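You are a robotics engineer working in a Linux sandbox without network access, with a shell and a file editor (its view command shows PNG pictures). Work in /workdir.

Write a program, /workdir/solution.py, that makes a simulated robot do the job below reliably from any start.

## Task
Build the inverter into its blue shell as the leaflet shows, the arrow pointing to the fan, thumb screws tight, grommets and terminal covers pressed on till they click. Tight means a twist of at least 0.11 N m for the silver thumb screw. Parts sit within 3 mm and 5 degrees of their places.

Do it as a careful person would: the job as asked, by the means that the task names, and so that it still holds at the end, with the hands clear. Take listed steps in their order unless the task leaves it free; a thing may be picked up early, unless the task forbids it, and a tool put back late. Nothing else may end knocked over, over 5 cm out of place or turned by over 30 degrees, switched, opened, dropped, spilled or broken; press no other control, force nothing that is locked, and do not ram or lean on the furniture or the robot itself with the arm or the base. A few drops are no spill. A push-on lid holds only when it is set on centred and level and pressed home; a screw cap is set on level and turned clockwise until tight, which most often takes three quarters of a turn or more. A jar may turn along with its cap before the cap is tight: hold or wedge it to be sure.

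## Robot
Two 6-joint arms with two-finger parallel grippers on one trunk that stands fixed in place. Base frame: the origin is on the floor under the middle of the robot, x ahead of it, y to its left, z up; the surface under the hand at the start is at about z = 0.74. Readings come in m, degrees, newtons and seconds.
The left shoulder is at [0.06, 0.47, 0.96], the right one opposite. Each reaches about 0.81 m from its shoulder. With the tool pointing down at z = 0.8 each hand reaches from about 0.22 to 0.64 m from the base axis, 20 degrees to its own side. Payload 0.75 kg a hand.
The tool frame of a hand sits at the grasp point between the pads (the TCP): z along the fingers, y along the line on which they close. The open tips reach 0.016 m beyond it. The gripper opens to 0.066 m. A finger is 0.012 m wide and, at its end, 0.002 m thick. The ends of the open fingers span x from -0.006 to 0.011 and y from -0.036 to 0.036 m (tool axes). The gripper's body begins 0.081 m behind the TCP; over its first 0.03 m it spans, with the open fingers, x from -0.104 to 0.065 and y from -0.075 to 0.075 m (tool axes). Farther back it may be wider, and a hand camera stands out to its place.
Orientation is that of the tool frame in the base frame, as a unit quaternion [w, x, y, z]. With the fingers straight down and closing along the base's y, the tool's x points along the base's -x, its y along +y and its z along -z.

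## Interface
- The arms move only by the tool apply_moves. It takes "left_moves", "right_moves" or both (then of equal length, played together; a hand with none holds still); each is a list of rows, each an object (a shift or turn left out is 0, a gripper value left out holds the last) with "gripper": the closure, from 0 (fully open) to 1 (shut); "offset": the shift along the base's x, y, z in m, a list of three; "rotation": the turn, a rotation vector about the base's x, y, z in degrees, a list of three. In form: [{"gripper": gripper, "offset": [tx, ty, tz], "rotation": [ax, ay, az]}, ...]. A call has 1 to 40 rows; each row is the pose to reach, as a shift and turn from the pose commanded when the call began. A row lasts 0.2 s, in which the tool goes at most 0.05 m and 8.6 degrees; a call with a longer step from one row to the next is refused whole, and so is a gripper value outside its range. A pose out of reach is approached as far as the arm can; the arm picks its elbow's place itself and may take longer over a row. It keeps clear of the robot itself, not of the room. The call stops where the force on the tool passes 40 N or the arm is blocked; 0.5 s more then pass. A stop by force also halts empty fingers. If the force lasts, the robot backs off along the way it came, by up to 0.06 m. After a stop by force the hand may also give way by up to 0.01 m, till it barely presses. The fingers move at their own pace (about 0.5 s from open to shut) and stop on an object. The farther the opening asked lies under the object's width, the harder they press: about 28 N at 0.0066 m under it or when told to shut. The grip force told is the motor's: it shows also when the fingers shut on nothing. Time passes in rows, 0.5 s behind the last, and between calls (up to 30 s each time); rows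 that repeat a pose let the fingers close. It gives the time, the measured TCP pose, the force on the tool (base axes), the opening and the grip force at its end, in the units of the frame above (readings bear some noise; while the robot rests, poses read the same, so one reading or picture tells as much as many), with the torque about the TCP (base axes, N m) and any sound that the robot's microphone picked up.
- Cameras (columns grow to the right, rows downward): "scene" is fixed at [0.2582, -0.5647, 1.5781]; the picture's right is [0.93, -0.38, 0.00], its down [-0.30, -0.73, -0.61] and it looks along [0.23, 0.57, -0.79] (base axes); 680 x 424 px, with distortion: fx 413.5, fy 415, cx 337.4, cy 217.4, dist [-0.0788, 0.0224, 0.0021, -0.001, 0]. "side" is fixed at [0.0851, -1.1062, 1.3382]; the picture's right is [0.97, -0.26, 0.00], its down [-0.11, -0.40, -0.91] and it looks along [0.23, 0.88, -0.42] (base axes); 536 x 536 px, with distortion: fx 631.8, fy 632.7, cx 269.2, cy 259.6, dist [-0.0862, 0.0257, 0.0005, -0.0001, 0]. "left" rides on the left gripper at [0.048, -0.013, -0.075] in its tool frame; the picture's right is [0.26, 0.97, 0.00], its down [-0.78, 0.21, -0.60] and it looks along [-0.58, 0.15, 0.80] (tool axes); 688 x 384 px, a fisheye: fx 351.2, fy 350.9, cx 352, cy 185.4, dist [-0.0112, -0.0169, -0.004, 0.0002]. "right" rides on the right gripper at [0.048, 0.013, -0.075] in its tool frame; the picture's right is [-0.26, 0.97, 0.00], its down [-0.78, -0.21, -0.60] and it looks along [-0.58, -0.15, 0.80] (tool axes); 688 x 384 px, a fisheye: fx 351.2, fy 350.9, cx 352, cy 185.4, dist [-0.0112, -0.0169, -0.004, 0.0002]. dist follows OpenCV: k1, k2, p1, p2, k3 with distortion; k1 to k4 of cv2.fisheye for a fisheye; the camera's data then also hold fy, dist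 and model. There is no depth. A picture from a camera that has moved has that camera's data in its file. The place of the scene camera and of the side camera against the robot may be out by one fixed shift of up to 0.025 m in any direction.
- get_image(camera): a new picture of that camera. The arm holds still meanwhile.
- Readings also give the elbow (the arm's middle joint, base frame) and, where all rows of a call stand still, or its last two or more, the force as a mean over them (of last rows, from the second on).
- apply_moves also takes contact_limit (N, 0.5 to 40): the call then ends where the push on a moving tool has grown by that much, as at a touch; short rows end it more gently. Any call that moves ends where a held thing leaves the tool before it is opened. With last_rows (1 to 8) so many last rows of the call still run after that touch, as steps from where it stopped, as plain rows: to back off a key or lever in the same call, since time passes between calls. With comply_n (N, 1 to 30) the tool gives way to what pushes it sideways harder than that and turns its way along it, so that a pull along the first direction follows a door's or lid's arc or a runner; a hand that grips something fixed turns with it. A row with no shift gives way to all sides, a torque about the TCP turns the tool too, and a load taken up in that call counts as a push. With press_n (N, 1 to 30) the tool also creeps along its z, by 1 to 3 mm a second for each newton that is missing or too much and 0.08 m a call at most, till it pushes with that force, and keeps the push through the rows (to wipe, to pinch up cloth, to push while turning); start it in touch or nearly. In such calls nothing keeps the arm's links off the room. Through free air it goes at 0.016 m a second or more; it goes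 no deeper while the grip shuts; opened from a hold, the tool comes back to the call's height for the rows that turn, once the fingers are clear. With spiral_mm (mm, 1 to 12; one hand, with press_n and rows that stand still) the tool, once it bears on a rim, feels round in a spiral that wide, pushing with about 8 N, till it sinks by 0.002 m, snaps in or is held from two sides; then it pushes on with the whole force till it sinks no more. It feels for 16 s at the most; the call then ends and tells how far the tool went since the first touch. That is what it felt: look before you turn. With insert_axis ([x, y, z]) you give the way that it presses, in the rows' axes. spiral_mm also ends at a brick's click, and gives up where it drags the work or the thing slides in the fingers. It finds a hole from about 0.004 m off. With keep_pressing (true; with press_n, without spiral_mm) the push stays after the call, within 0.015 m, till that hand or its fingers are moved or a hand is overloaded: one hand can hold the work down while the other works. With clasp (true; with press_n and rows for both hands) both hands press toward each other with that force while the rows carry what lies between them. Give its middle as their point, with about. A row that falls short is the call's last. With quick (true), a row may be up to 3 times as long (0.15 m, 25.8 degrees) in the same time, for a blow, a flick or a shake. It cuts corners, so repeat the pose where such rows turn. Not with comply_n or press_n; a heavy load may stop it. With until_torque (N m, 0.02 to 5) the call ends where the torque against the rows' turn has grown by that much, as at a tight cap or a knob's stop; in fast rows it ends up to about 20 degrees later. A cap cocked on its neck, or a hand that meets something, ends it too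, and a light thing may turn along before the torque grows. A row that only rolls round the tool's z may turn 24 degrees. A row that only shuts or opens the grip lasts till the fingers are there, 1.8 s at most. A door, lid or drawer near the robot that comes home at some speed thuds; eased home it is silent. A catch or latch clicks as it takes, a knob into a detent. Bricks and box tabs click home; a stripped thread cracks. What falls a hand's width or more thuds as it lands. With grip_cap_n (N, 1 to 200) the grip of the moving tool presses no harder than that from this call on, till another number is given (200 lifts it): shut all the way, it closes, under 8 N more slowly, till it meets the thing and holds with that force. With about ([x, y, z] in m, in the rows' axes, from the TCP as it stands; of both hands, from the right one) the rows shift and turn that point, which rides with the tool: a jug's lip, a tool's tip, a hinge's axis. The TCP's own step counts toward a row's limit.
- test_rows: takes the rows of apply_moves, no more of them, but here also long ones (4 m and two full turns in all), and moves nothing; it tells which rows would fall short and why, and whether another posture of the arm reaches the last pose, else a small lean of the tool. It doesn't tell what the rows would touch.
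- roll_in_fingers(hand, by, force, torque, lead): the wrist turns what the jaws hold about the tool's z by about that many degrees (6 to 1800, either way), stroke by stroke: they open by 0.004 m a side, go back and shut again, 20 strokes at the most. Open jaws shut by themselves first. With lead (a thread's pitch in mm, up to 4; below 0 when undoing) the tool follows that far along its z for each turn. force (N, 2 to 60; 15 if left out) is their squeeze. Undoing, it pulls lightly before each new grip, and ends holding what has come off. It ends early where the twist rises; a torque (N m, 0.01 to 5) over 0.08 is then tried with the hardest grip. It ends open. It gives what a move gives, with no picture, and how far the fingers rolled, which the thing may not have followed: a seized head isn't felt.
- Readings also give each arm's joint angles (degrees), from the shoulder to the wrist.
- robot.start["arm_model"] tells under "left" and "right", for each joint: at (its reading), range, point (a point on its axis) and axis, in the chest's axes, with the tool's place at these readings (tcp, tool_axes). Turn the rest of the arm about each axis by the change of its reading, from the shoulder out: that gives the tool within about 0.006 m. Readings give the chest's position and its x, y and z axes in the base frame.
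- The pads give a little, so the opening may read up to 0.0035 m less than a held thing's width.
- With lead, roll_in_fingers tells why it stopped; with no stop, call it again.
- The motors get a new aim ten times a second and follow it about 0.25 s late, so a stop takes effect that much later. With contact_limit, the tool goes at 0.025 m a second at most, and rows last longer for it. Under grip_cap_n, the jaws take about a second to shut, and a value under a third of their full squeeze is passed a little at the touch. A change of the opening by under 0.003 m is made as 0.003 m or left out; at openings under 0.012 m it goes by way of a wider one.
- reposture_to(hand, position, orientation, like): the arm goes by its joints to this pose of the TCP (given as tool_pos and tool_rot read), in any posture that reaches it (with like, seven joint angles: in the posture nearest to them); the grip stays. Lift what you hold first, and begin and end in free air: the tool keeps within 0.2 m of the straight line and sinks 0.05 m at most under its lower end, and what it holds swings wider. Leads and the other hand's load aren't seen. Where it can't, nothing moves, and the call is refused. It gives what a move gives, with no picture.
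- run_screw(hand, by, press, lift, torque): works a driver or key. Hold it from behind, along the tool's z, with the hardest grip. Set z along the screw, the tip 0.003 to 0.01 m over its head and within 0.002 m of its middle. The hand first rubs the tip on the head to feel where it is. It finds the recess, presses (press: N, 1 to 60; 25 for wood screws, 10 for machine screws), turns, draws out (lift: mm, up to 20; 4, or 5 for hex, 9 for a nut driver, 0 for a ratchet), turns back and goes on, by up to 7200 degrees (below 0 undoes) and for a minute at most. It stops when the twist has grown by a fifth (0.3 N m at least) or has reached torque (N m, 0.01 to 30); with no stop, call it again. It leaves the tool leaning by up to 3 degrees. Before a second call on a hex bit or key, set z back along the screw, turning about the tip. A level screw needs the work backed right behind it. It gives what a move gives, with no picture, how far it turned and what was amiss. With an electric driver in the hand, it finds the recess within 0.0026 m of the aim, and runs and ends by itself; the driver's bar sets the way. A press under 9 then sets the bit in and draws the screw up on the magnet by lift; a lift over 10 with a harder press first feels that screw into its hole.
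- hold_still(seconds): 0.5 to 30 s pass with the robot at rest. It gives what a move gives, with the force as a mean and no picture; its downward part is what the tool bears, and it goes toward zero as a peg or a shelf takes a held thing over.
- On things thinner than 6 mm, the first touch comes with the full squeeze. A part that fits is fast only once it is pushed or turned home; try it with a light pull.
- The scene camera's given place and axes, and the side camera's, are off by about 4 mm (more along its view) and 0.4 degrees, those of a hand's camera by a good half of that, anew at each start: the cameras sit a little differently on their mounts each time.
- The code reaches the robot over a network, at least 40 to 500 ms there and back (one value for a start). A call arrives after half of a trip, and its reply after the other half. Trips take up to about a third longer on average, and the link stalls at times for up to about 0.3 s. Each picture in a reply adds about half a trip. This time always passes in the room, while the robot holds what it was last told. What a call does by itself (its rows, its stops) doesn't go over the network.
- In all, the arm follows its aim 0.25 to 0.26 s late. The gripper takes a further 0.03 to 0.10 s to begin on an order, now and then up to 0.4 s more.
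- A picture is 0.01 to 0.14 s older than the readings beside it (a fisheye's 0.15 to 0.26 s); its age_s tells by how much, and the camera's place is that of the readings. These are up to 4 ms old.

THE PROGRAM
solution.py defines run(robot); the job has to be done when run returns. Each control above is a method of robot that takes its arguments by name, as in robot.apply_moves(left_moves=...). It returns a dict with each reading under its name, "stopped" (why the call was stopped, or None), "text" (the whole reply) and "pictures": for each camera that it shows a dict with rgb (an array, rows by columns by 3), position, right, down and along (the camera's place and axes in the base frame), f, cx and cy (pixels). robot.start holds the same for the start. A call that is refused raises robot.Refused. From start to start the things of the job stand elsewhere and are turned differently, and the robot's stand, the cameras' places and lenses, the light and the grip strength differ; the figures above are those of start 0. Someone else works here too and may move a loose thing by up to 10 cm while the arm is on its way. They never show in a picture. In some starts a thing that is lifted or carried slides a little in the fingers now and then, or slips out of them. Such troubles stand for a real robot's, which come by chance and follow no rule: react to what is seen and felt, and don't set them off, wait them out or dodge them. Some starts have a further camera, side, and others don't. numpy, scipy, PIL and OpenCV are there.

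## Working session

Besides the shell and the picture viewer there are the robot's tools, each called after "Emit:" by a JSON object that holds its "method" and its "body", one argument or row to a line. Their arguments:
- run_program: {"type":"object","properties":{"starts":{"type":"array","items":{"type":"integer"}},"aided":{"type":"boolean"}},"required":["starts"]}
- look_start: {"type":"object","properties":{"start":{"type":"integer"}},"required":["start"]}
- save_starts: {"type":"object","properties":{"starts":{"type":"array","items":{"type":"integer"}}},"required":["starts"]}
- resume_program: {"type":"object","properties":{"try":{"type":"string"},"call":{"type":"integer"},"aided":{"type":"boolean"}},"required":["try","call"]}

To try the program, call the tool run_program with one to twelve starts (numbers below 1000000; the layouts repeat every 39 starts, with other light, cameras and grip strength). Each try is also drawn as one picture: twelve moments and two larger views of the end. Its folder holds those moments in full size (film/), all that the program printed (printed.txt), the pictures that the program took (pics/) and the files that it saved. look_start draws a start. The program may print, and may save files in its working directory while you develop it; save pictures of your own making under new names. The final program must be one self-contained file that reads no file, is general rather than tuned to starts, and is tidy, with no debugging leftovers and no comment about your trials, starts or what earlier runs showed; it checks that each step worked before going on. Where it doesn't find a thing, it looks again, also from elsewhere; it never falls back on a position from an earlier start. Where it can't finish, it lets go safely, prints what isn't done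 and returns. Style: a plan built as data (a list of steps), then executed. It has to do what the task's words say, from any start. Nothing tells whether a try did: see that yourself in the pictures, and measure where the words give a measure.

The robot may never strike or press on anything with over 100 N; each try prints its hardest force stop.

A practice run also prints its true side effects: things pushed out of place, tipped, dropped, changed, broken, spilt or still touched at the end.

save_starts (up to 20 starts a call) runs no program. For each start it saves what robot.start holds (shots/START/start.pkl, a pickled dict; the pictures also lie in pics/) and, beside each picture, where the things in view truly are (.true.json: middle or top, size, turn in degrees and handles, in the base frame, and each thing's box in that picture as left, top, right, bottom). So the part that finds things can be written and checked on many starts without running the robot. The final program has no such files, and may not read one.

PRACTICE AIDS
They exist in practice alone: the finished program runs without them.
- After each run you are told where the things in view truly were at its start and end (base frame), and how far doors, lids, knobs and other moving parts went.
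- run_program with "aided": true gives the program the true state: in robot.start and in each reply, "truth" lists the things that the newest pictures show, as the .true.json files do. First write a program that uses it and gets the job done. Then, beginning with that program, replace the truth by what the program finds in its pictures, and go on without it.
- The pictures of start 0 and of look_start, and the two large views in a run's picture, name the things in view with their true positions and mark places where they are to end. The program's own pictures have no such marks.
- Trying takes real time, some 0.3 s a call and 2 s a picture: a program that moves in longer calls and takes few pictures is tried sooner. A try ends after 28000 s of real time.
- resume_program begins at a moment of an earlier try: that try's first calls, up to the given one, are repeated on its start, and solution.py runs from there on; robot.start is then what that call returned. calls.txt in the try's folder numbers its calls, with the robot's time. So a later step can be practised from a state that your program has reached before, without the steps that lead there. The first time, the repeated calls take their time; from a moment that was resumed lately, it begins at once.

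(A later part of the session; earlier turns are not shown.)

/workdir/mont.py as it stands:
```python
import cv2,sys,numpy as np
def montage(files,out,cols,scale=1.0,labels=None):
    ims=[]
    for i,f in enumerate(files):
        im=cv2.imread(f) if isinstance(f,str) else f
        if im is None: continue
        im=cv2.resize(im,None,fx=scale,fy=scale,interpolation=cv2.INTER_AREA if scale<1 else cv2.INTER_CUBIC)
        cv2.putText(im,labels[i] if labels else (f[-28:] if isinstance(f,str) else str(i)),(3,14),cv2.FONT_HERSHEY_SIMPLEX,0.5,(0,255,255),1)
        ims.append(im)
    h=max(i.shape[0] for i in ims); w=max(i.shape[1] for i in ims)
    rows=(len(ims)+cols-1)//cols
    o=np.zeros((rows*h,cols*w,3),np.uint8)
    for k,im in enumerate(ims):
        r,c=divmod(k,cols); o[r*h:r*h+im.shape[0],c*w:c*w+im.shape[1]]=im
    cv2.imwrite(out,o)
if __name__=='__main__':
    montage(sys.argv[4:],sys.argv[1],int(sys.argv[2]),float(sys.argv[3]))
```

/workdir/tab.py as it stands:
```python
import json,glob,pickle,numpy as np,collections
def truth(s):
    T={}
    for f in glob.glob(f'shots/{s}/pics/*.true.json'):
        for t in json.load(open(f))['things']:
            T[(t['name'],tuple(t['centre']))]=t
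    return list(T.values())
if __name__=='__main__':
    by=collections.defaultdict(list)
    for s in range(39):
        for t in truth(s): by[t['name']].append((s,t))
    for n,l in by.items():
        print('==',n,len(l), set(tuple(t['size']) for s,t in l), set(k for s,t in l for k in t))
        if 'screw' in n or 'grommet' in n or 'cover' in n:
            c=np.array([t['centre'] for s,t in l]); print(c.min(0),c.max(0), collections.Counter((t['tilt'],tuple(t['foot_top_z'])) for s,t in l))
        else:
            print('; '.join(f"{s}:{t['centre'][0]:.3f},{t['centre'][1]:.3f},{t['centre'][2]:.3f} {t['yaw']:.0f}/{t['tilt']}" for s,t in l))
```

```bash
cd /workdir; mkdir -p src; cat > kin0.py <<'E'
import numpy as np, pickle, time, os, sys, cv2
from scipy.spatial.transform import Rotation as Rot
def quat_R(q): return Rot.from_quat([q[1],q[2],q[3],q[0]]).as_matrix()
DOWN=np.diag([-1.,1.,-1.])
def rz(a): return Rot.from_euler('z',a,degrees=True).as_matrix()
def ry(a): return Rot.from_euler('y',a,degrees=True).as_matrix()
def rx(a): return Rot.from_euler('x',a,degrees=True).as_matrix()
SH={'left':np.array([0.06,0.47,0.96]),'right':np.array([0.06,-0.47,0.96])}
SG={'left':-1,'right':1}
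L1=np.hypot(.3,.06);A1=np.degrees(np.arctan2(.06,.3));L2=.3;L3=.2
def fk(h,q):
    q1,q2,_,q4,q5,q6,q7=q; s=SG[h]
    R=rz(s*q1); e=SH[h]+R@ry(q2+A1)@[0,0,L1]
    R=R@ry(q2+q4); w=e+R@[0,0,L2]
    R=R@rz(s*q5)@ry(q6)@rz(s*q7)
    return w+R@[0,0,L3],R
def ik(h,p,R):
    s=SG[h]; w=p-R[:,2]*L3-SH[h]; r=np.hypot(w[0],w[1]); d=np.linalg.norm(w)
    if d>L1+L2-0.001: return None
    a=np.degrees(np.arctan2(w[1],w[0]))
    q2=np.degrees(np.arctan2(r,w[2])-np.arccos((L1**2+d*d-L2**2)/(2*L1*d)))-A1
    q4=180-np.degrees(np.arccos((L1**2+L2**2-d*d)/(2*L1*L2)))+A1
    M=(rz(a)@ry(q2+q4)).T@R
    q5,q6,q7=Rot.from_matrix(M).as_euler('ZYZ',degrees=True)
    q=np.array([s*a,q2,0,q4,s*q5,q6,s*q7])
    if q2>69 or q6>125 or abs(q7)>173: return None
    return q
def orient(h,p,tilt,roll=0,az=None):
    if az is None: az=np.degrees(np.arctan2(p[1]-SH[h][1],p[0]-SH[h][0]))
    return rz(az)@ry(-tilt)@DOWN@rz(roll)
class Bot:
    def __init__(s,robot):
        s.robot=robot; s.r=robot.start; s.log=[]
        s.cmd={h:(np.array(s.r[h+'_tool_pos']),quat_R(s.r[h+'_tool_rot'])) for h in SH}
    def go(s,h,p,R,grip=None,step=0.03,**kw):
        p=np.array(p,float)
        if ik(h,p,R) is None: print('unreachable',h,p); return None
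        p0,R0=s.cmd[h]; d=p-p0; rv=Rot.from_matrix(R@R0.T).as_rotvec(degrees=True)
        n=int(max(1,np.ceil(np.linalg.norm(d)/step),np.ceil(np.linalg.norm(rv)/6)))
        rows=[dict(offset=list(d*(i+1)/n),rotation=list(rv*(i+1)/n)) for i in range(n)]
        if grip is not None:
            for r in rows: r['gripper']=grip
        r=s.r=s.robot.apply_moves(**{h+'_moves':rows+rows[-1:]},**kw)
        s.cmd[h]=(p,R)
        print(h,np.round(p,3),'err',np.round((np.array(r[h+'_tool_pos'])-p)*1000,1),np.round(Rot.from_matrix(quat_R(r[h+'_tool_rot'])@R.T).as_rotvec(degrees=True),2),r['stopped'],r[h+'_contact_force'])
        return r
    def pic(s,h,tag=''):
        r=s.robot.get_image(camera=h); s.log.append(dict(cam=h,tag=tag,pic=r['pictures'][h],r={k:v for k,v in s.r.items() if k not in('pictures','truth')},truth=r.get('truth'),cmd=dict(s.cmd))); return r
    def save(s): pickle.dump(s.log,open('log.pkl','wb'))
E
python3 - <<'E'
import sys; sys.path.insert(0,'/workdir')
from kin0 import *
from tab import truth
for s in (0,1,2,5):
    d=pickle.load(open(f'shots/{s}/start.pkl','rb'))
    for h in SH:
        q=d['arm_model'][h]['at']; p,R=fk(h,q)
        print(h,q,np.round((p-d[h+'_tool_pos'])*1000,1),np.round(Rot.from_matrix(R@quat_R(d[h+'_tool_rot']).T).as_rotvec(degrees=True),2),np.round(ik(h,p,R),1), d['arm_model'][h]['point'][1],d['chest position'],d['arm_model'][h]['axis'][4])
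for s in range(39):
    d=pickle.load(open(f'shots/{s}/start.pkl','rb'))
    T=truth(s)
    ds=sorted([(round(min(np.linalg.norm((np.array(t['centre'])-SH[h])[:2]) for h in SH),3),t['name'].split()[-1]) for t in T])[::-1]
    print(s,ds[:4],d['left_tool_pos'],d['right_tool_pos'],list(d['pictures']))
E
```

```text
left [60.99, 21.6, 0.0, 57.44, 0.05, 101.8, 60.86] [ 0.1 -0.4 -0.4] [ 0.02  0.11 -0.02] [ 61.   21.6   0.   57.4   0.  101.8  60.9] [0.06, 0.47, 0.0] [-0.0, 0.0001, 0.9602] [-0.4761, 0.8585, -0.1903]
right [40.68, 7.92, 0.0, 88.86, -0.05, 83.9, 40.6] [ 0.3  0.3 -0.2] [-0.02  0.03  0.09] [40.7  7.9  0.  88.9 -0.1 83.9 40.6] [0.06, -0.47, 0.0] [-0.0, 0.0001, 0.9602] [0.753, 0.6473, -0.1179]
left [41.8, 12.36, 0.0, 81.25, 0.05, 87.03, 41.68] [ 0.2 -0.3 -0.2] [ 0.05  0.05 -0.  ] [41.8 12.4  0.  81.3  0.1 87.  41.7] [0.06, 0.47, 0.0] [0.0001, -0.0, 0.9602] [-0.744, 0.6652, 0.0631]
right [50.12, 6.56, 0.0, 81.52, -0.16, 92.59, 50.08] [ 0.4  0.4 -0.2] [-0.04 -0.04  0.03] [50.1  6.6  0.  81.5 -0.2 92.6 50.1] [0.06, -0.47, 0.0] [0.0001, -0.0, 0.9602] [0.6408, 0.767, 0.0335]
left [51.91, 17.5, 0.0, 79.34, -0.03, 83.95, 51.81] [ 0.2 -0.4 -0.3] [0.07 0.12 0.01] [51.9 17.5  0.  79.3 -0.  83.9 51.8] [0.06, 0.47, 0.0] [0.0, 0.0, 0.96] [-0.6126, 0.7814, 0.1191]
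right [60.5, 16.94, 0.0, 64.78, -0.08, 98.9, 60.48] [-0.1  0.4 -0.3] [-0.01  0.01  0.01] [60.5 16.9  0.  64.8 -0.1 98.9 60.5] [0.06, -0.47, 0.0] [0.0, 0.0, 0.96] [0.4873, 0.8613, 0.1439]
left [53.0, 22.31, 0.0, 70.9, 0.07, 87.43, 52.81] [ 0.3 -0.4 -0.4] [ 0.01 -0.02 -0.07] [53.  22.3  0.  70.9  0.1 87.4 52.8] [0.06, 0.47, 0.0] [0.0001, 0.0001, 0.9601] [-0.6008, 0.7974, 0.0558]
right [59.87, 10.78, 0.0, 73.72, -0.01, 96.23, 59.72] [ 0.1  0.4 -0.2] [-0.06  0.02  0.03] [59.9 10.8  0.  73.7 -0.  96.2 59.7] [0.06, -0.47, 0.0] [0.0001, 0.0001, 0.9601] [0.4997, 0.8609, 0.0958]
0 [(np.float64(0.675), 'screw'), (np.float64(0.639), 'screw'), (np.float64(0.619), 'cover'), (np.float64(0.59), 'shell')] [0.2818, 0.0699, 1.0743] [0.3603, -0.2121, 1.0137] ['scene', 'right', 'left', 'side']
1 [(np.float64(0.582), 'grommet'), (np.float64(0.571), 'shell'), (np.float64(0.526), 'grommet'), (np.float64(0.521), 'end')] [0.3728, 0.1902, 1.0215] [0.311, -0.1704, 1.0614] ['scene', 'right', 'left', 'side']
2 [(np.float64(0.68), 'cover'), (np.float64(0.669), 'shell'), (np.float64(0.559), 'screw'), (np.float64(0.547), 'grommet')] [0.3329, 0.1222, 0.9927] [0.2768, -0.088, 1.073] ['scene', 'right', 'left', 'side']
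3 [(np.float64(0.637), 'cover'), (np.float64(0.631), 'screw'), (np.float64(0.626), 'shell'), (np.float64(0.597), 'screw')] [0.2655, 0.1165, 1.0819] [0.3276, -0.1342, 1.0334] ['scene', 'right', 'left', 'side']
4 [(np.float64(0.699), 'screw'), (np.float64(0.668), 'grommet'), (np.float64(0.648), 'screw'), (np.float64(0.631), 'end')] [0.3216, 0.1488, 1.0451] [0.342, -0.09, 0.9982] ['scene', 'right', 'left', 'side']
5 [(np.float64(0.631), 'screw'), (np.float64(0.598), 'shell'), (np.float64(0.555), 'screw'), (np.float64(0.534), 'end')] [0.3404, 0.0975, 0.9984] [0.2663, -0.1148, 1.0725] ['scene', 'right', 'left', 'side']
6 [(np.float64(0.682), 'grommet'), (np.float64(0.606), 'grommet'), (np.float64(0.604), 'screw'), (np.float64(0.591), 'end')] [0.4425, 0.3422, 1.0504] [0.3457, -0.0742, 0.9975] ['scene', 'right', 'left', 'side']
7 [(np.float64(0.635), 'cover'), (np.float64(0.575), 'shell'), (np.float64(0.522), 'pad'), (np.float64(0.495), 'screw')] [0.2862, 0.0479, 1.0734] [0.3923, -0.2505, 0.9967] ['scene', 'right', 'left', 'side']
8 [(np.float64(0.672), 'screw'), (np.float64(0.602), 'shell'), (np.float64(0.576), 'cover'), (np.float64(0.534), 'end')] [0.333, 0.1219, 1.0254] [0.3163, -0.1597, 1.051] ['scene', 'right', 'left', 'side']
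9 [(np.float64(0.657), 'cover'), (np.float64(0.624), 'grommet'), (np.float64(0.562), 'shell'), (np.float64(0.503), 'pad')] [0.3443, 0.0824, 1.0225] [0.4331, -0.2649, 1.0055] ['scene', 'right', 'left', 'side']
10 [(np.float64(0.678), 'shell'), (np.float64(0.666), 'cover'), (np.float64(0.625), 'pad'), (np.float64(0.622), 'end')] [0.2802, 0.0754, 1.0701] [0.3107, -0.1699, 1.0779] ['scene', 'right', 'left', 'side']
11 [(np.float64(0.603), 'shell'), (np.float64(0.574), 'screw'), (np.float64(0.568), 'screw'), (np.float64(0.536), 'pad')] [0.3879, 0.1545, 0.9533] [0.3948, -0.2547, 0.9759] ['scene', 'right', 'left', 'side']
12 [(np.float64(0.677), 'grommet'), (np.float64(0.648), 'grommet'), (np.float64(0.632), 'cover'), (np.float64(0.606), 'screw')] [0.2827, 0.0661, 1.0578] [0.3448, -0.2375, 1.0677] ['scene', 'right', 'left', 'side']
13 [(np.float64(0.691), 'cover'), (np.float64(0.628), 'shell'), (np.float64(0.603), 'end'), (np.float64(0.584), 'screw')] [0.3768, 0.1807, 1.0011] [0.2707, -0.1041, 1.0684] ['scene', 'right', 'left', 'side']
14 [(np.float64(0.717), 'screw'), (np.float64(0.626), 'screw'), (np.float64(0.598), 'shell'), (np.float64(0.595), 'grommet')] [0.3497, 0.0569, 1.0151] [0.3886, -0.2179, 1.0137] ['scene', 'right', 'left', 'side']
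15 [(np.float64(0.592), 'shell'), (np.float64(0.55), 'cover'), (np.float64(0.544), 'grommet'), (np.float64(0.533), 'grommet')] [0.2662, 0.1165, 1.0812] [0.3231, -0.1448, 1.0325] ['scene', 'right', 'left', 'side']
16 [(np.float64(0.671), 'screw'), (np.float64(0.611), 'grommet'), (np.float64(0.601), 'grommet'), (np.float64(0.562), 'shell')] [0.3448, 0.0794, 1.029] [0.3695, -0.1956, 1.0312] ['scene', 'right', 'left', 'side']
17 [(np.float64(0.692), 'screw'), (np.float64(0.677), 'shell'), (np.float64(0.63), 'pad'), (np.float64(0.628), 'cover')] [0.2815, 0.0709, 1.0825] [0.3748, -0.185, 1.0164] ['scene', 'right', 'left', 'side']
18 [(np.float64(0.631), 'shell'), (np.float64(0.575), 'cover'), (np.float64(0.516), 'grommet'), (np.float64(0.514), 'grommet')] [0.2812, 0.0731, 1.0777] [0.3804, -0.2539, 1.0076] ['scene', 'right', 'left', 'side']
19 [(np.float64(0.606), 'grommet'), (np.float64(0.565), 'grommet'), (np.float64(0.562), 'screw'), (np.float64(0.553), 'end')] [0.325, 0.1414, 1.0414] [0.3304, -0.1278, 0.9971] ['scene', 'right', 'left', 'side']
20 [(np.float64(0.654), 'screw'), (np.float64(0.624), 'grommet'), (np.float64(0.562), 'shell'), (np.float64(0.519), 'grommet')] [0.3412, 0.0953, 1.0157] [0.3663, -0.2027, 1.0306] ['scene', 'right', 'left', 'side']
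21 [(np.float64(0.663), 'screw'), (np.float64(0.595), 'screw'), (np.float64(0.57), 'cover'), (np.float64(0.553), 'end')] [0.3427, 0.2998, 1.053] [0.2879, -0.029, 0.9525] ['scene', 'right', 'left', 'side']
22 [(np.float64(0.596), 'shell'), (np.float64(0.571), 'screw'), (np.float64(0.534), 'end'), (np.float64(0.528), 'cover')] [0.3317, 0.1245, 1.013] [0.4138, -0.2425, 1.0099] ['scene', 'right', 'left', 'side']
23 [(np.float64(0.612), 'shell'), (np.float64(0.584), 'grommet'), (np.float64(0.572), 'cover'), (np.float64(0.529), 'screw')] [0.3473, 0.069, 0.9978] [0.3594, -0.3272, 1.073] ['scene', 'right', 'left', 'side']
24 [(np.float64(0.664), 'grommet'), (np.float64(0.562), 'shell'), (np.float64(0.523), 'screw'), (np.float64(0.521), 'end')] [0.3205, 0.1505, 1.0531] [0.409, -0.2545, 1.0166] ['scene', 'right', 'left', 'side']
25 [(np.float64(0.708), 'grommet'), (np.float64(0.631), 'end'), (np.float64(0.592), 'end'), (np.float64(0.565), 'grommet')] [0.3689, 0.1979, 1.0186] [0.3466, -0.0714, 0.9803] ['scene', 'right', 'left', 'side']
26 [(np.float64(0.708), 'screw'), (np.float64(0.682), 'cover'), (np.float64(0.609), 'screw'), (np.float64(0.592), 'end')] [0.4244, 0.2679, 1.0161] [0.2836, -0.0627, 1.0542] ['scene', 'right', 'left', 'side']
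27 [(np.float64(0.666), 'grommet'), (np.float64(0.642), 'grommet'), (np.float64(0.622), 'cover'), (np.float64(0.523), 'shell')] [0.2786, 0.0808, 1.0709] [0.3675, -0.1989, 1.0062] ['scene', 'right', 'left', 'side']
28 [(np.float64(0.671), 'grommet'), (np.float64(0.631), 'screw'), (np.float64(0.577), 'screw'), (np.float64(0.558), 'shell')] [0.3674, 0.1993, 1.0092] [0.3334, -0.1176, 1.0314] ['scene', 'right', 'left', 'side']
29 [(np.float64(0.631), 'end'), (np.float64(0.592), 'end'), (np.float64(0.586), 'shell'), (np.float64(0.565), 'pad')] [0.4509, 0.297, 0.9902] [0.346, -0.0742, 1.0127] ['scene', 'right', 'left', 'side']
30 [(np.float64(0.722), 'grommet'), (np.float64(0.679), 'grommet'), (np.float64(0.661), 'screw'), (np.float64(0.571), 'pad')] [0.2811, 0.072, 1.0594] [0.4449, -0.297, 1.0169] ['scene', 'right', 'left', 'side']
31 [(np.float64(0.66), 'grommet'), (np.float64(0.629), 'screw'), (np.float64(0.612), 'shell'), (np.float64(0.591), 'grommet')] [0.3858, 0.1611, 0.9785] [0.3139, -0.1648, 1.0562] ['scene', 'right', 'left', 'side']
32 [(np.float64(0.724), 'cover'), (np.float64(0.692), 'screw'), (np.float64(0.652), 'grommet'), (np.float64(0.62), 'grommet')] [0.2881, 0.0337, 1.0433] [0.4213, -0.3542, 1.0631] ['scene', 'right', 'left', 'side']
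33 [(np.float64(0.596), 'cover'), (np.float64(0.586), 'screw'), (np.float64(0.567), 'shell'), (np.float64(0.556), 'grommet')] [0.3211, 0.15, 1.0318] [0.33, -0.1294, 1.0299] ['scene', 'right', 'left', 'side']
34 [(np.float64(0.73), 'cover'), (np.float64(0.664), 'grommet'), (np.float64(0.627), 'shell'), (np.float64(0.578), 'end')] [0.3405, 0.0956, 0.9856] [0.266, -0.1161, 1.0779] ['scene', 'right', 'left', 'side']
35 [(np.float64(0.684), 'screw'), (np.float64(0.681), 'screw'), (np.float64(0.64), 'grommet'), (np.float64(0.602), 'shell')] [0.3881, 0.1553, 0.9529] [0.3627, -0.2086, 1.0352] ['scene', 'right', 'left', 'side']
36 [(np.float64(0.668), 'cover'), (np.float64(0.655), 'screw'), (np.float64(0.655), 'grommet'), (np.float64(0.591), 'end')] [0.3073, 0.1768, 1.0759] [0.333, -0.1201, 1.0423] ['scene', 'right', 'left', 'side']
37 [(np.float64(0.661), 'end'), (np.float64(0.619), 'end'), (np.float64(0.587), 'grommet'), (np.float64(0.578), 'pad')] [0.3063, 0.1784, 1.0763] [0.2815, -0.0692, 1.0474] ['scene', 'right', 'left', 'side']
38 [(np.float64(0.647), 'screw'), (np.float64(0.644), 'screw'), (np.float64(0.63), 'grommet'), (np.float64(0.622), 'shell')] [0.2814, 0.0715, 1.0614] [0.3174, -0.158, 1.0401] ['scene', 'right', 'left', 'side']
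```

```bash
cd /workdir; cat > solution.py <<'E'
import sys; sys.path.insert(0,'/workdir')
from kin0 import *
def run(robot):
    b=Bot(robot)
    b.go('right',[0.3,-0.35,1.05],DOWN)
    TL=np.array([0.78,0.30,1.025]);TR=np.array([0.855,-0.10,1.02]);BR=np.array([0.69,-0.13,0.766])
    ex=TR-TL; ey=BR-TR; n=np.cross(ey,ex); n/=np.linalg.norm(n)
    def look(h,c,tag):
        best=None
        for d in np.arange(0.05,0.25,0.01):
            for tilt in (30,40,50,60):
                for roll in (0,-15,15):
                    R=orient(h,c,tilt,roll)
                    al=R@np.array([-.58,.15 if h=='left' else -.15,.8])
                    p=c-al*d
                    if (p-TL)@n>0.04 and ik(h,p,R) is not None:
                        b.go(h,p,R); b.pic(h,tag); return
    for v in (0.28,0.56,0.84):
        for u in (0.14,0.38,0.62):
            look('left',TL+ex*u+ey*v,'leaf')
    b.go('left',[0.3,0.35,1.05],DOWN)
    for v in (0.28,0.56,0.84):
        for u in (0.86,0.62):
            look('right',TL+ex*u+ey*v,'leaf')
    b.save()
E
```

```text
(no output)
```

Emit:
{"method": "run_program", "body": {
  "starts": [0]
}}

```text
start 0: the program ran to its end; ended at 44 s after 32 calls; force stops 0; side effects: none; picture: runs/004_start0/film.png
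truly, at the start (base frame, m): blue lower shell middle [0.477, 0.053, 0.769], turned -45.0 degrees; pale green insulating liner middle [0.475, 0.295, 0.758], turned -90.0 degrees; tested circuit board middle [0.352, 0.29, 0.764], turned 5.0 degrees; pink thermal pad middle [0.56, 0.295, 0.758], turned -90.0 degrees; blue finned upper shell middle [0.344, -0.252, 0.761], turned -90.0 degrees; black fan end middle [0.52, -0.199, 0.771], turned 180.0 degrees; black outlet end middle [0.52, -0.27, 0.77], turned 0.0 degrees; black rubber grommet middle [0.395, 0.423, 0.749], turned 57.0 degrees; silver thumb screw middle [0.439, -0.211, 0.747], turned -124.0 degrees; black rubber grommet middle [0.27, -0.141, 0.749], turned 172.0 degrees; silver thumb screw middle [0.264, -0.187, 0.747], turned -174.0 degrees; black rubber grommet middle [0.273, 0.22, 0.749], turned 153.0 degrees; silver thumb screw middle [0.673, -0.188, 0.747], turned 66.0 degrees; black rubber grommet middle [0.309, 0.071, 0.754], turned 85.0 degrees; silver thumb screw middle [0.598, -0.126, 0.747], turned 60.0 degrees; black terminal cover middle [0.645, -0.267, 0.749], turned -41.0 degrees
truly, at the end (base frame, m): blue lower shell middle [0.477, 0.053, 0.769], turned -45.0 degrees; pale green insulating liner middle [0.475, 0.295, 0.758], turned -90.0 degrees; tested circuit board middle [0.352, 0.29, 0.764], turned 5.0 degrees; pink thermal pad middle [0.56, 0.295, 0.758], turned -90.0 degrees; blue finned upper shell middle [0.344, -0.252, 0.761], turned -90.0 degrees; black fan end middle [0.52, -0.199, 0.771], turned 180.0 degrees; black outlet end middle [0.52, -0.27, 0.77], turned 0.0 degrees; black rubber grommet middle [0.395, 0.423, 0.749], turned 57.0 degrees; silver thumb screw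 middle [0.439, -0.211, 0.747], turned -124.0 degrees; black rubber grommet middle [0.27, -0.141, 0.749], turned 172.0 degrees; silver thumb screw middle [0.264, -0.187, 0.747], turned -174.0 degrees; black rubber grommet middle [0.273, 0.22, 0.749], turned 153.0 degrees; silver thumb screw middle [0.673, -0.188, 0.747], turned 66.0 degrees; black rubber grommet middle [0.309, 0.071, 0.754], turned 85.0 degrees; silver thumb screw middle [0.598, -0.126, 0.747], turned 60.0 degrees; black terminal cover middle [0.645, -0.267, 0.749], turned -41.0 degrees
right [ 0.3  -0.35  1.05] err [1.7 2.3 1.5] [0.   0.23 0.34] None [7.4, 4.0, 2.1]
left [0.697 0.244 0.965] err [-3.8 -0.2 -2.5] [-0.52  1.56 -0.86] None [-16.2, 6.0, -1.8]
left [0.713 0.146 0.958] err [-1.9  4.6 -4.2] [ 0.12  1.21 -0.84] None [-17.4, 9.7, -1.7]
left [0.716 0.07  0.944] err [-1.1  3.8 -4.9] [ 0.01  1.17 -0.63] None [-18.8, 11.4, -0.4]
left [0.653 0.236 0.902] err [ -2.5  -0.  -22.1] [-0.48  2.3  -0.76] None [15.2, -6.6, -2.3]
left [0.673 0.145 0.901] err [-4.5  3.9 -6.5] [-0.15  1.42 -0.37] None [-17.9, 9.3, -1.7]
left [0.68  0.06  0.884] err [ -2.4   5.3 -10.6] [ 0.06  1.56 -0.44] None [-0.3, 0.3, 0.5]
left [0.607 0.23  0.831] err [ -5.5   1.  -17.1] [-0.24  2.26 -0.73] None [11.8, -4.9, -3.8]
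left [0.627 0.139 0.83 ] err [-4.3  5.2 -0.6] [-0.35  0.96 -0.38] None [-15.1, 8.8, 1.7]
left [0.642 0.041 0.822] err [-4.3  5.  -4.8] [-0.3   1.   -0.77] None [-18.1, 13.5, 1.9]
left [0.3  0.35 1.05] err [1.6 0.6 5.2] [-0.57  0.    0.23] None [6.3, -5.1, 2.2]
right [ 0.724 -0.081  0.941] err [-1.8  1.4 -6.2] [-0.11  0.63  0.78] None [-17.4, -9.3, -0.5]
right [ 0.674 -0.01   0.939] err [ -0.3  -2.8 -38.7] [-1.42  2.53  0.49] None [19.4, 15.0, -3.4]
right [ 0.706 -0.079  0.882] err [-3.1  1.2 -5.2] [0.32 0.47 0.6 ] None [-3.5, -1.1, 1.7]
right [ 0.664 -0.002  0.871] err [ -4.   -3.9 -34.1] [-1.3   2.32  0.43] None [13.3, 10.5, -4.4]
right [ 0.661 -0.088  0.819] err [ -8.2  -2.4 -33.1] [-0.55  2.18  0.59] None [16.2, 10.6, -6.1]
right [ 0.636 -0.003  0.813] err [-3.4 -3.9 -5.8] [-0.3   1.06  0.47] None [-14.5, -12.7, 3.1]
```

```bash
cd /workdir; python3 - <<'E'
import pickle,cv2,numpy as np
from mont import montage
L=pickle.load(open('runs/004_start0/log.pkl','rb'))
ims=[np.ascontiguousarray(l['pic']['rgb'][::-1,::-1,::-1]) for l in L]
montage(ims,'v/a.png',3,1.0)
E
```

```text
(no output)
```

View /workdir/v/a.png

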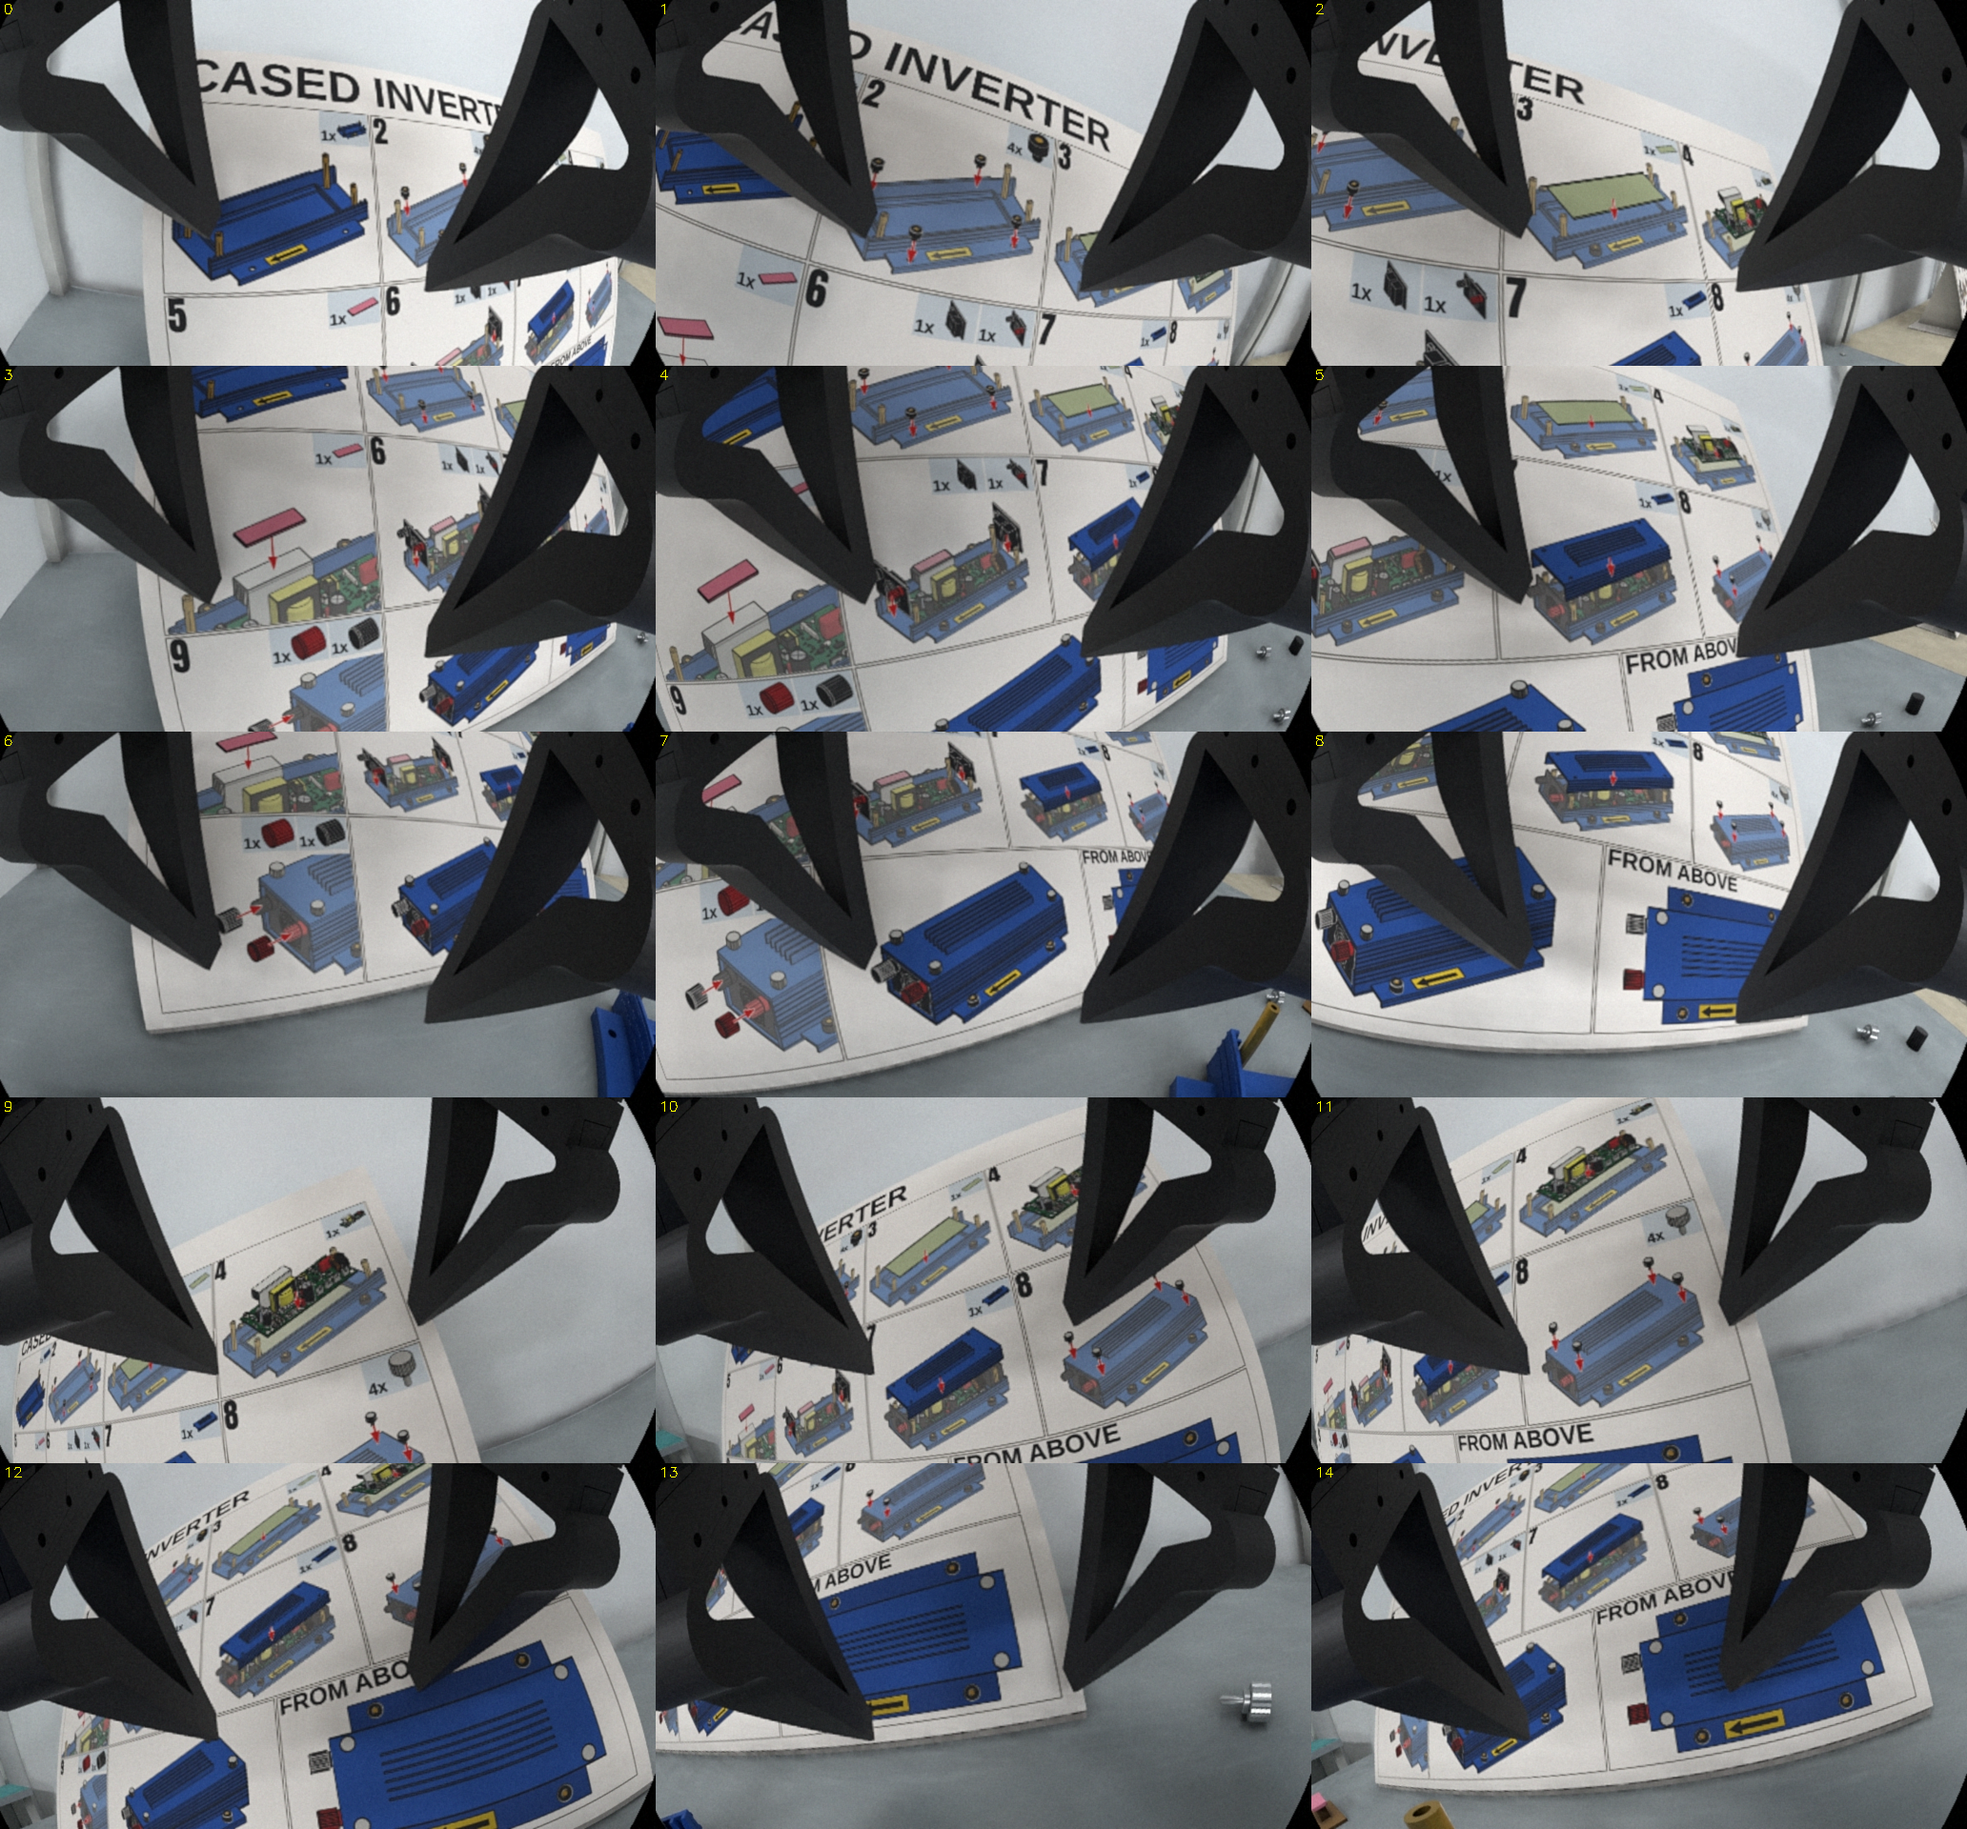

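```bash
cd /workdir; python3 - <<'E'
s=open('kin0.py').read()
s=s.replace("s.robot=robot; s.r=robot.start; s.log=[]","s.robot=robot; s.r=robot.start; s.log=[]; s.mv=[]")
s=s.replace("        print(h,np.round(p,3),'err'","        s.mv.append(dict(h=h,q0=ik(h,p0,R0),qc=ik(h,p,R),q=np.array(r[h+'_joint angles']),f=r[h+'_contact_force'],m=r[h+'_moment']))\n        if s.verbose: print(h,np.round(p,3),'err'")
s=s.replace("class Bot:","class Bot:\n    verbose=False")
s=s.replace("pickle.dump(s.log,open('log.pkl','wb'))","pickle.dump(s.log,open('log.pkl','wb')); pickle.dump(s.mv,open('mv.pkl','wb'))")
s+='''
    def look(s,h,c,d,tilt,roll,tag,zmin=0.82):
        c=np.array(c,float)
        R=orient(h,c,tilt,roll)
        cam=np.array([.048,-.013 if h=='left' else .013,-.075])
        al=R@np.array([-.58,.15 if h=='left' else -.15,.8])
        p=c-al*d-R@cam
        while p[2]<zmin: p=p-al*0.005
        q=ik(h,p,R)
        if q is None or q[5]<10 or abs(q[4])>100: print('skip',tag,tilt,roll); return
        p0,R0=s.cmd[h]
        s.go(h,(p+p0)/2+[0,0,0.05],R0@Rot.from_rotvec(Rot.from_matrix(R0.T@R).as_rotvec()/2).as_matrix())
        s.go(h,p,R); s.pic(h,tag)
'''
open('kin0.py','w').write(s)
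E
cat > solution.py <<'E'
import sys; sys.path.insert(0,'/workdir')
from kin0 import *
def run(robot):
    b=Bot(robot)
    T=robot.start['truth']
    def c(n,k=0): return np.array([t for t in T if n in t['name']][k]['centre'])
    b.go('right',[0.3,-0.45,1.05],DOWN)
    for tilt,roll in((0,0),(0,60),(0,120),(0,60),(0,-60),(0,-120),(0,-60),(25,0)):
        b.look('left',c('lower'),0.22,tilt,roll,'shell',0.85)
    for tilt,roll in((0,0),(0,60),(0,120),(0,60),(0,-60),(0,-120),(0,-60),(-25,0),(30,0)):
        b.look('left',c('board'),0.18,tilt,roll,'board',0.83)
    for tilt,roll in((0,0),(0,80),(0,-80),(30,0),(45,0)):
        b.look('left',c('liner')+[0.04,0,0],0.17,tilt,roll,'liner',0.80)
    for tilt,roll in((0,0),(0,80),(0,-80),(30,0)):
        b.look('left',c('pad'),0.12,tilt,roll,'pad',0.80)
    for tilt,roll in((0,0),(-30,0),(30,0)):
        b.look('left',c('grommet',2),0.11,tilt,roll,'grom',0.79)
    b.go('left',[0.3,0.35,1.05],DOWN)
    for tilt,roll in((0,0),(0,60),(0,120),(0,60),(0,-60),(0,-120),(0,-60),(30,0)):
        b.look('right',(c('fan')+c('outlet'))/2,0.15,tilt,roll,'ends',0.83)
    for tilt,roll in((0,0),(0,80),(0,-80),(30,0)):
        b.look('right',c('upper'),0.2,tilt,roll,'upper',0.83)
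    b.save()
E
```

```text
(no output)
```

Emit:
{"method": "run_program", "body": {
  "starts": [0],
  "aided": true
}}

```text
start 0: the program ran to its end; ended at 167 s after 101 calls; force stops 0; side effects: none; picture: runs/005_start0/film.png
truly, at the start (base frame, m): blue lower shell middle [0.477, 0.053, 0.769], turned -45.0 degrees; pale green insulating liner middle [0.475, 0.295, 0.758], turned -90.0 degrees; tested circuit board middle [0.352, 0.29, 0.764], turned 5.0 degrees; pink thermal pad middle [0.56, 0.295, 0.758], turned -90.0 degrees; blue finned upper shell middle [0.344, -0.252, 0.761], turned -90.0 degrees; black fan end middle [0.52, -0.199, 0.771], turned 180.0 degrees; black outlet end middle [0.52, -0.27, 0.77], turned 0.0 degrees; black rubber grommet middle [0.395, 0.423, 0.749], turned 57.0 degrees; silver thumb screw middle [0.439, -0.211, 0.747], turned -124.0 degrees; black rubber grommet middle [0.27, -0.141, 0.749], turned 172.0 degrees; silver thumb screw middle [0.264, -0.187, 0.747], turned -174.0 degrees; black rubber grommet middle [0.273, 0.22, 0.749], turned 153.0 degrees; silver thumb screw middle [0.673, -0.188, 0.747], turned 66.0 degrees; black rubber grommet middle [0.309, 0.071, 0.754], turned 85.0 degrees; silver thumb screw middle [0.598, -0.126, 0.747], turned 60.0 degrees; black terminal cover middle [0.645, -0.267, 0.749], turned -41.0 degrees
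truly, at the end (base frame, m): blue lower shell middle [0.477, 0.053, 0.769], turned -45.0 degrees; pale green insulating liner middle [0.475, 0.295, 0.758], turned -90.0 degrees; tested circuit board middle [0.352, 0.29, 0.764], turned 5.0 degrees; pink thermal pad middle [0.56, 0.295, 0.758], turned -90.0 degrees; blue finned upper shell middle [0.344, -0.252, 0.761], turned -90.0 degrees; black fan end middle [0.52, -0.199, 0.771], turned 180.0 degrees; black outlet end middle [0.52, -0.27, 0.77], turned 0.0 degrees; black rubber grommet middle [0.395, 0.423, 0.749], turned 57.0 degrees; silver thumb screw middle [0.439, -0.211, 0.747], turned -124.0 degrees; black rubber grommet middle [0.27, -0.141, 0.749], turned 172.0 degrees; silver thumb screw middle [0.264, -0.187, 0.747], turned -174.0 degrees; black rubber grommet middle [0.273, 0.22, 0.749], turned 153.0 degrees; silver thumb screw middle [0.673, -0.188, 0.747], turned 66.0 degrees; black rubber grommet middle [0.309, 0.071, 0.754], turned 85.0 degrees; silver thumb screw middle [0.598, -0.126, 0.747], turned 60.0 degrees; black terminal cover middle [0.645, -0.267, 0.749], turned -41.0 degrees
skip shell 0 120
skip shell 0 -120
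skip liner 30 0
skip liner 45 0
skip pad 30 0
skip grom 30 0
skip ends 30 0
skip upper 30 0
```

```bash
cd /workdir; python3 - <<'E'
import pickle,cv2,numpy as np
from mont import montage
L=pickle.load(open('runs/005_start0/log.pkl','rb'))
ims=[np.ascontiguousarray(l['pic']['rgb'][:,:,::-1]) for l in L]
print([(i,l['tag']) for i,l in enumerate(L)])
montage(ims[:15],'v/a.png',3,1.0)
montage(ims[15:],'v/b.png',3,1.0,[str(i) for i in range(15,99)])
E
```

```text
[(0, 'shell'), (1, 'shell'), (2, 'shell'), (3, 'shell'), (4, 'shell'), (5, 'shell'), (6, 'board'), (7, 'board'), (8, 'board'), (9, 'board'), (10, 'board'), (11, 'board'), (12, 'board'), (13, 'board'), (14, 'board'), (15, 'liner'), (16, 'liner'), (17, 'liner'), (18, 'pad'), (19, 'pad'), (20, 'pad'), (21, 'grom'), (22, 'grom'), (23, 'ends'), (24, 'ends'), (25, 'ends'), (26, 'ends'), (27, 'ends'), (28, 'ends'), (29, 'ends'), (30, 'upper'), (31, 'upper'), (32, 'upper')]
```

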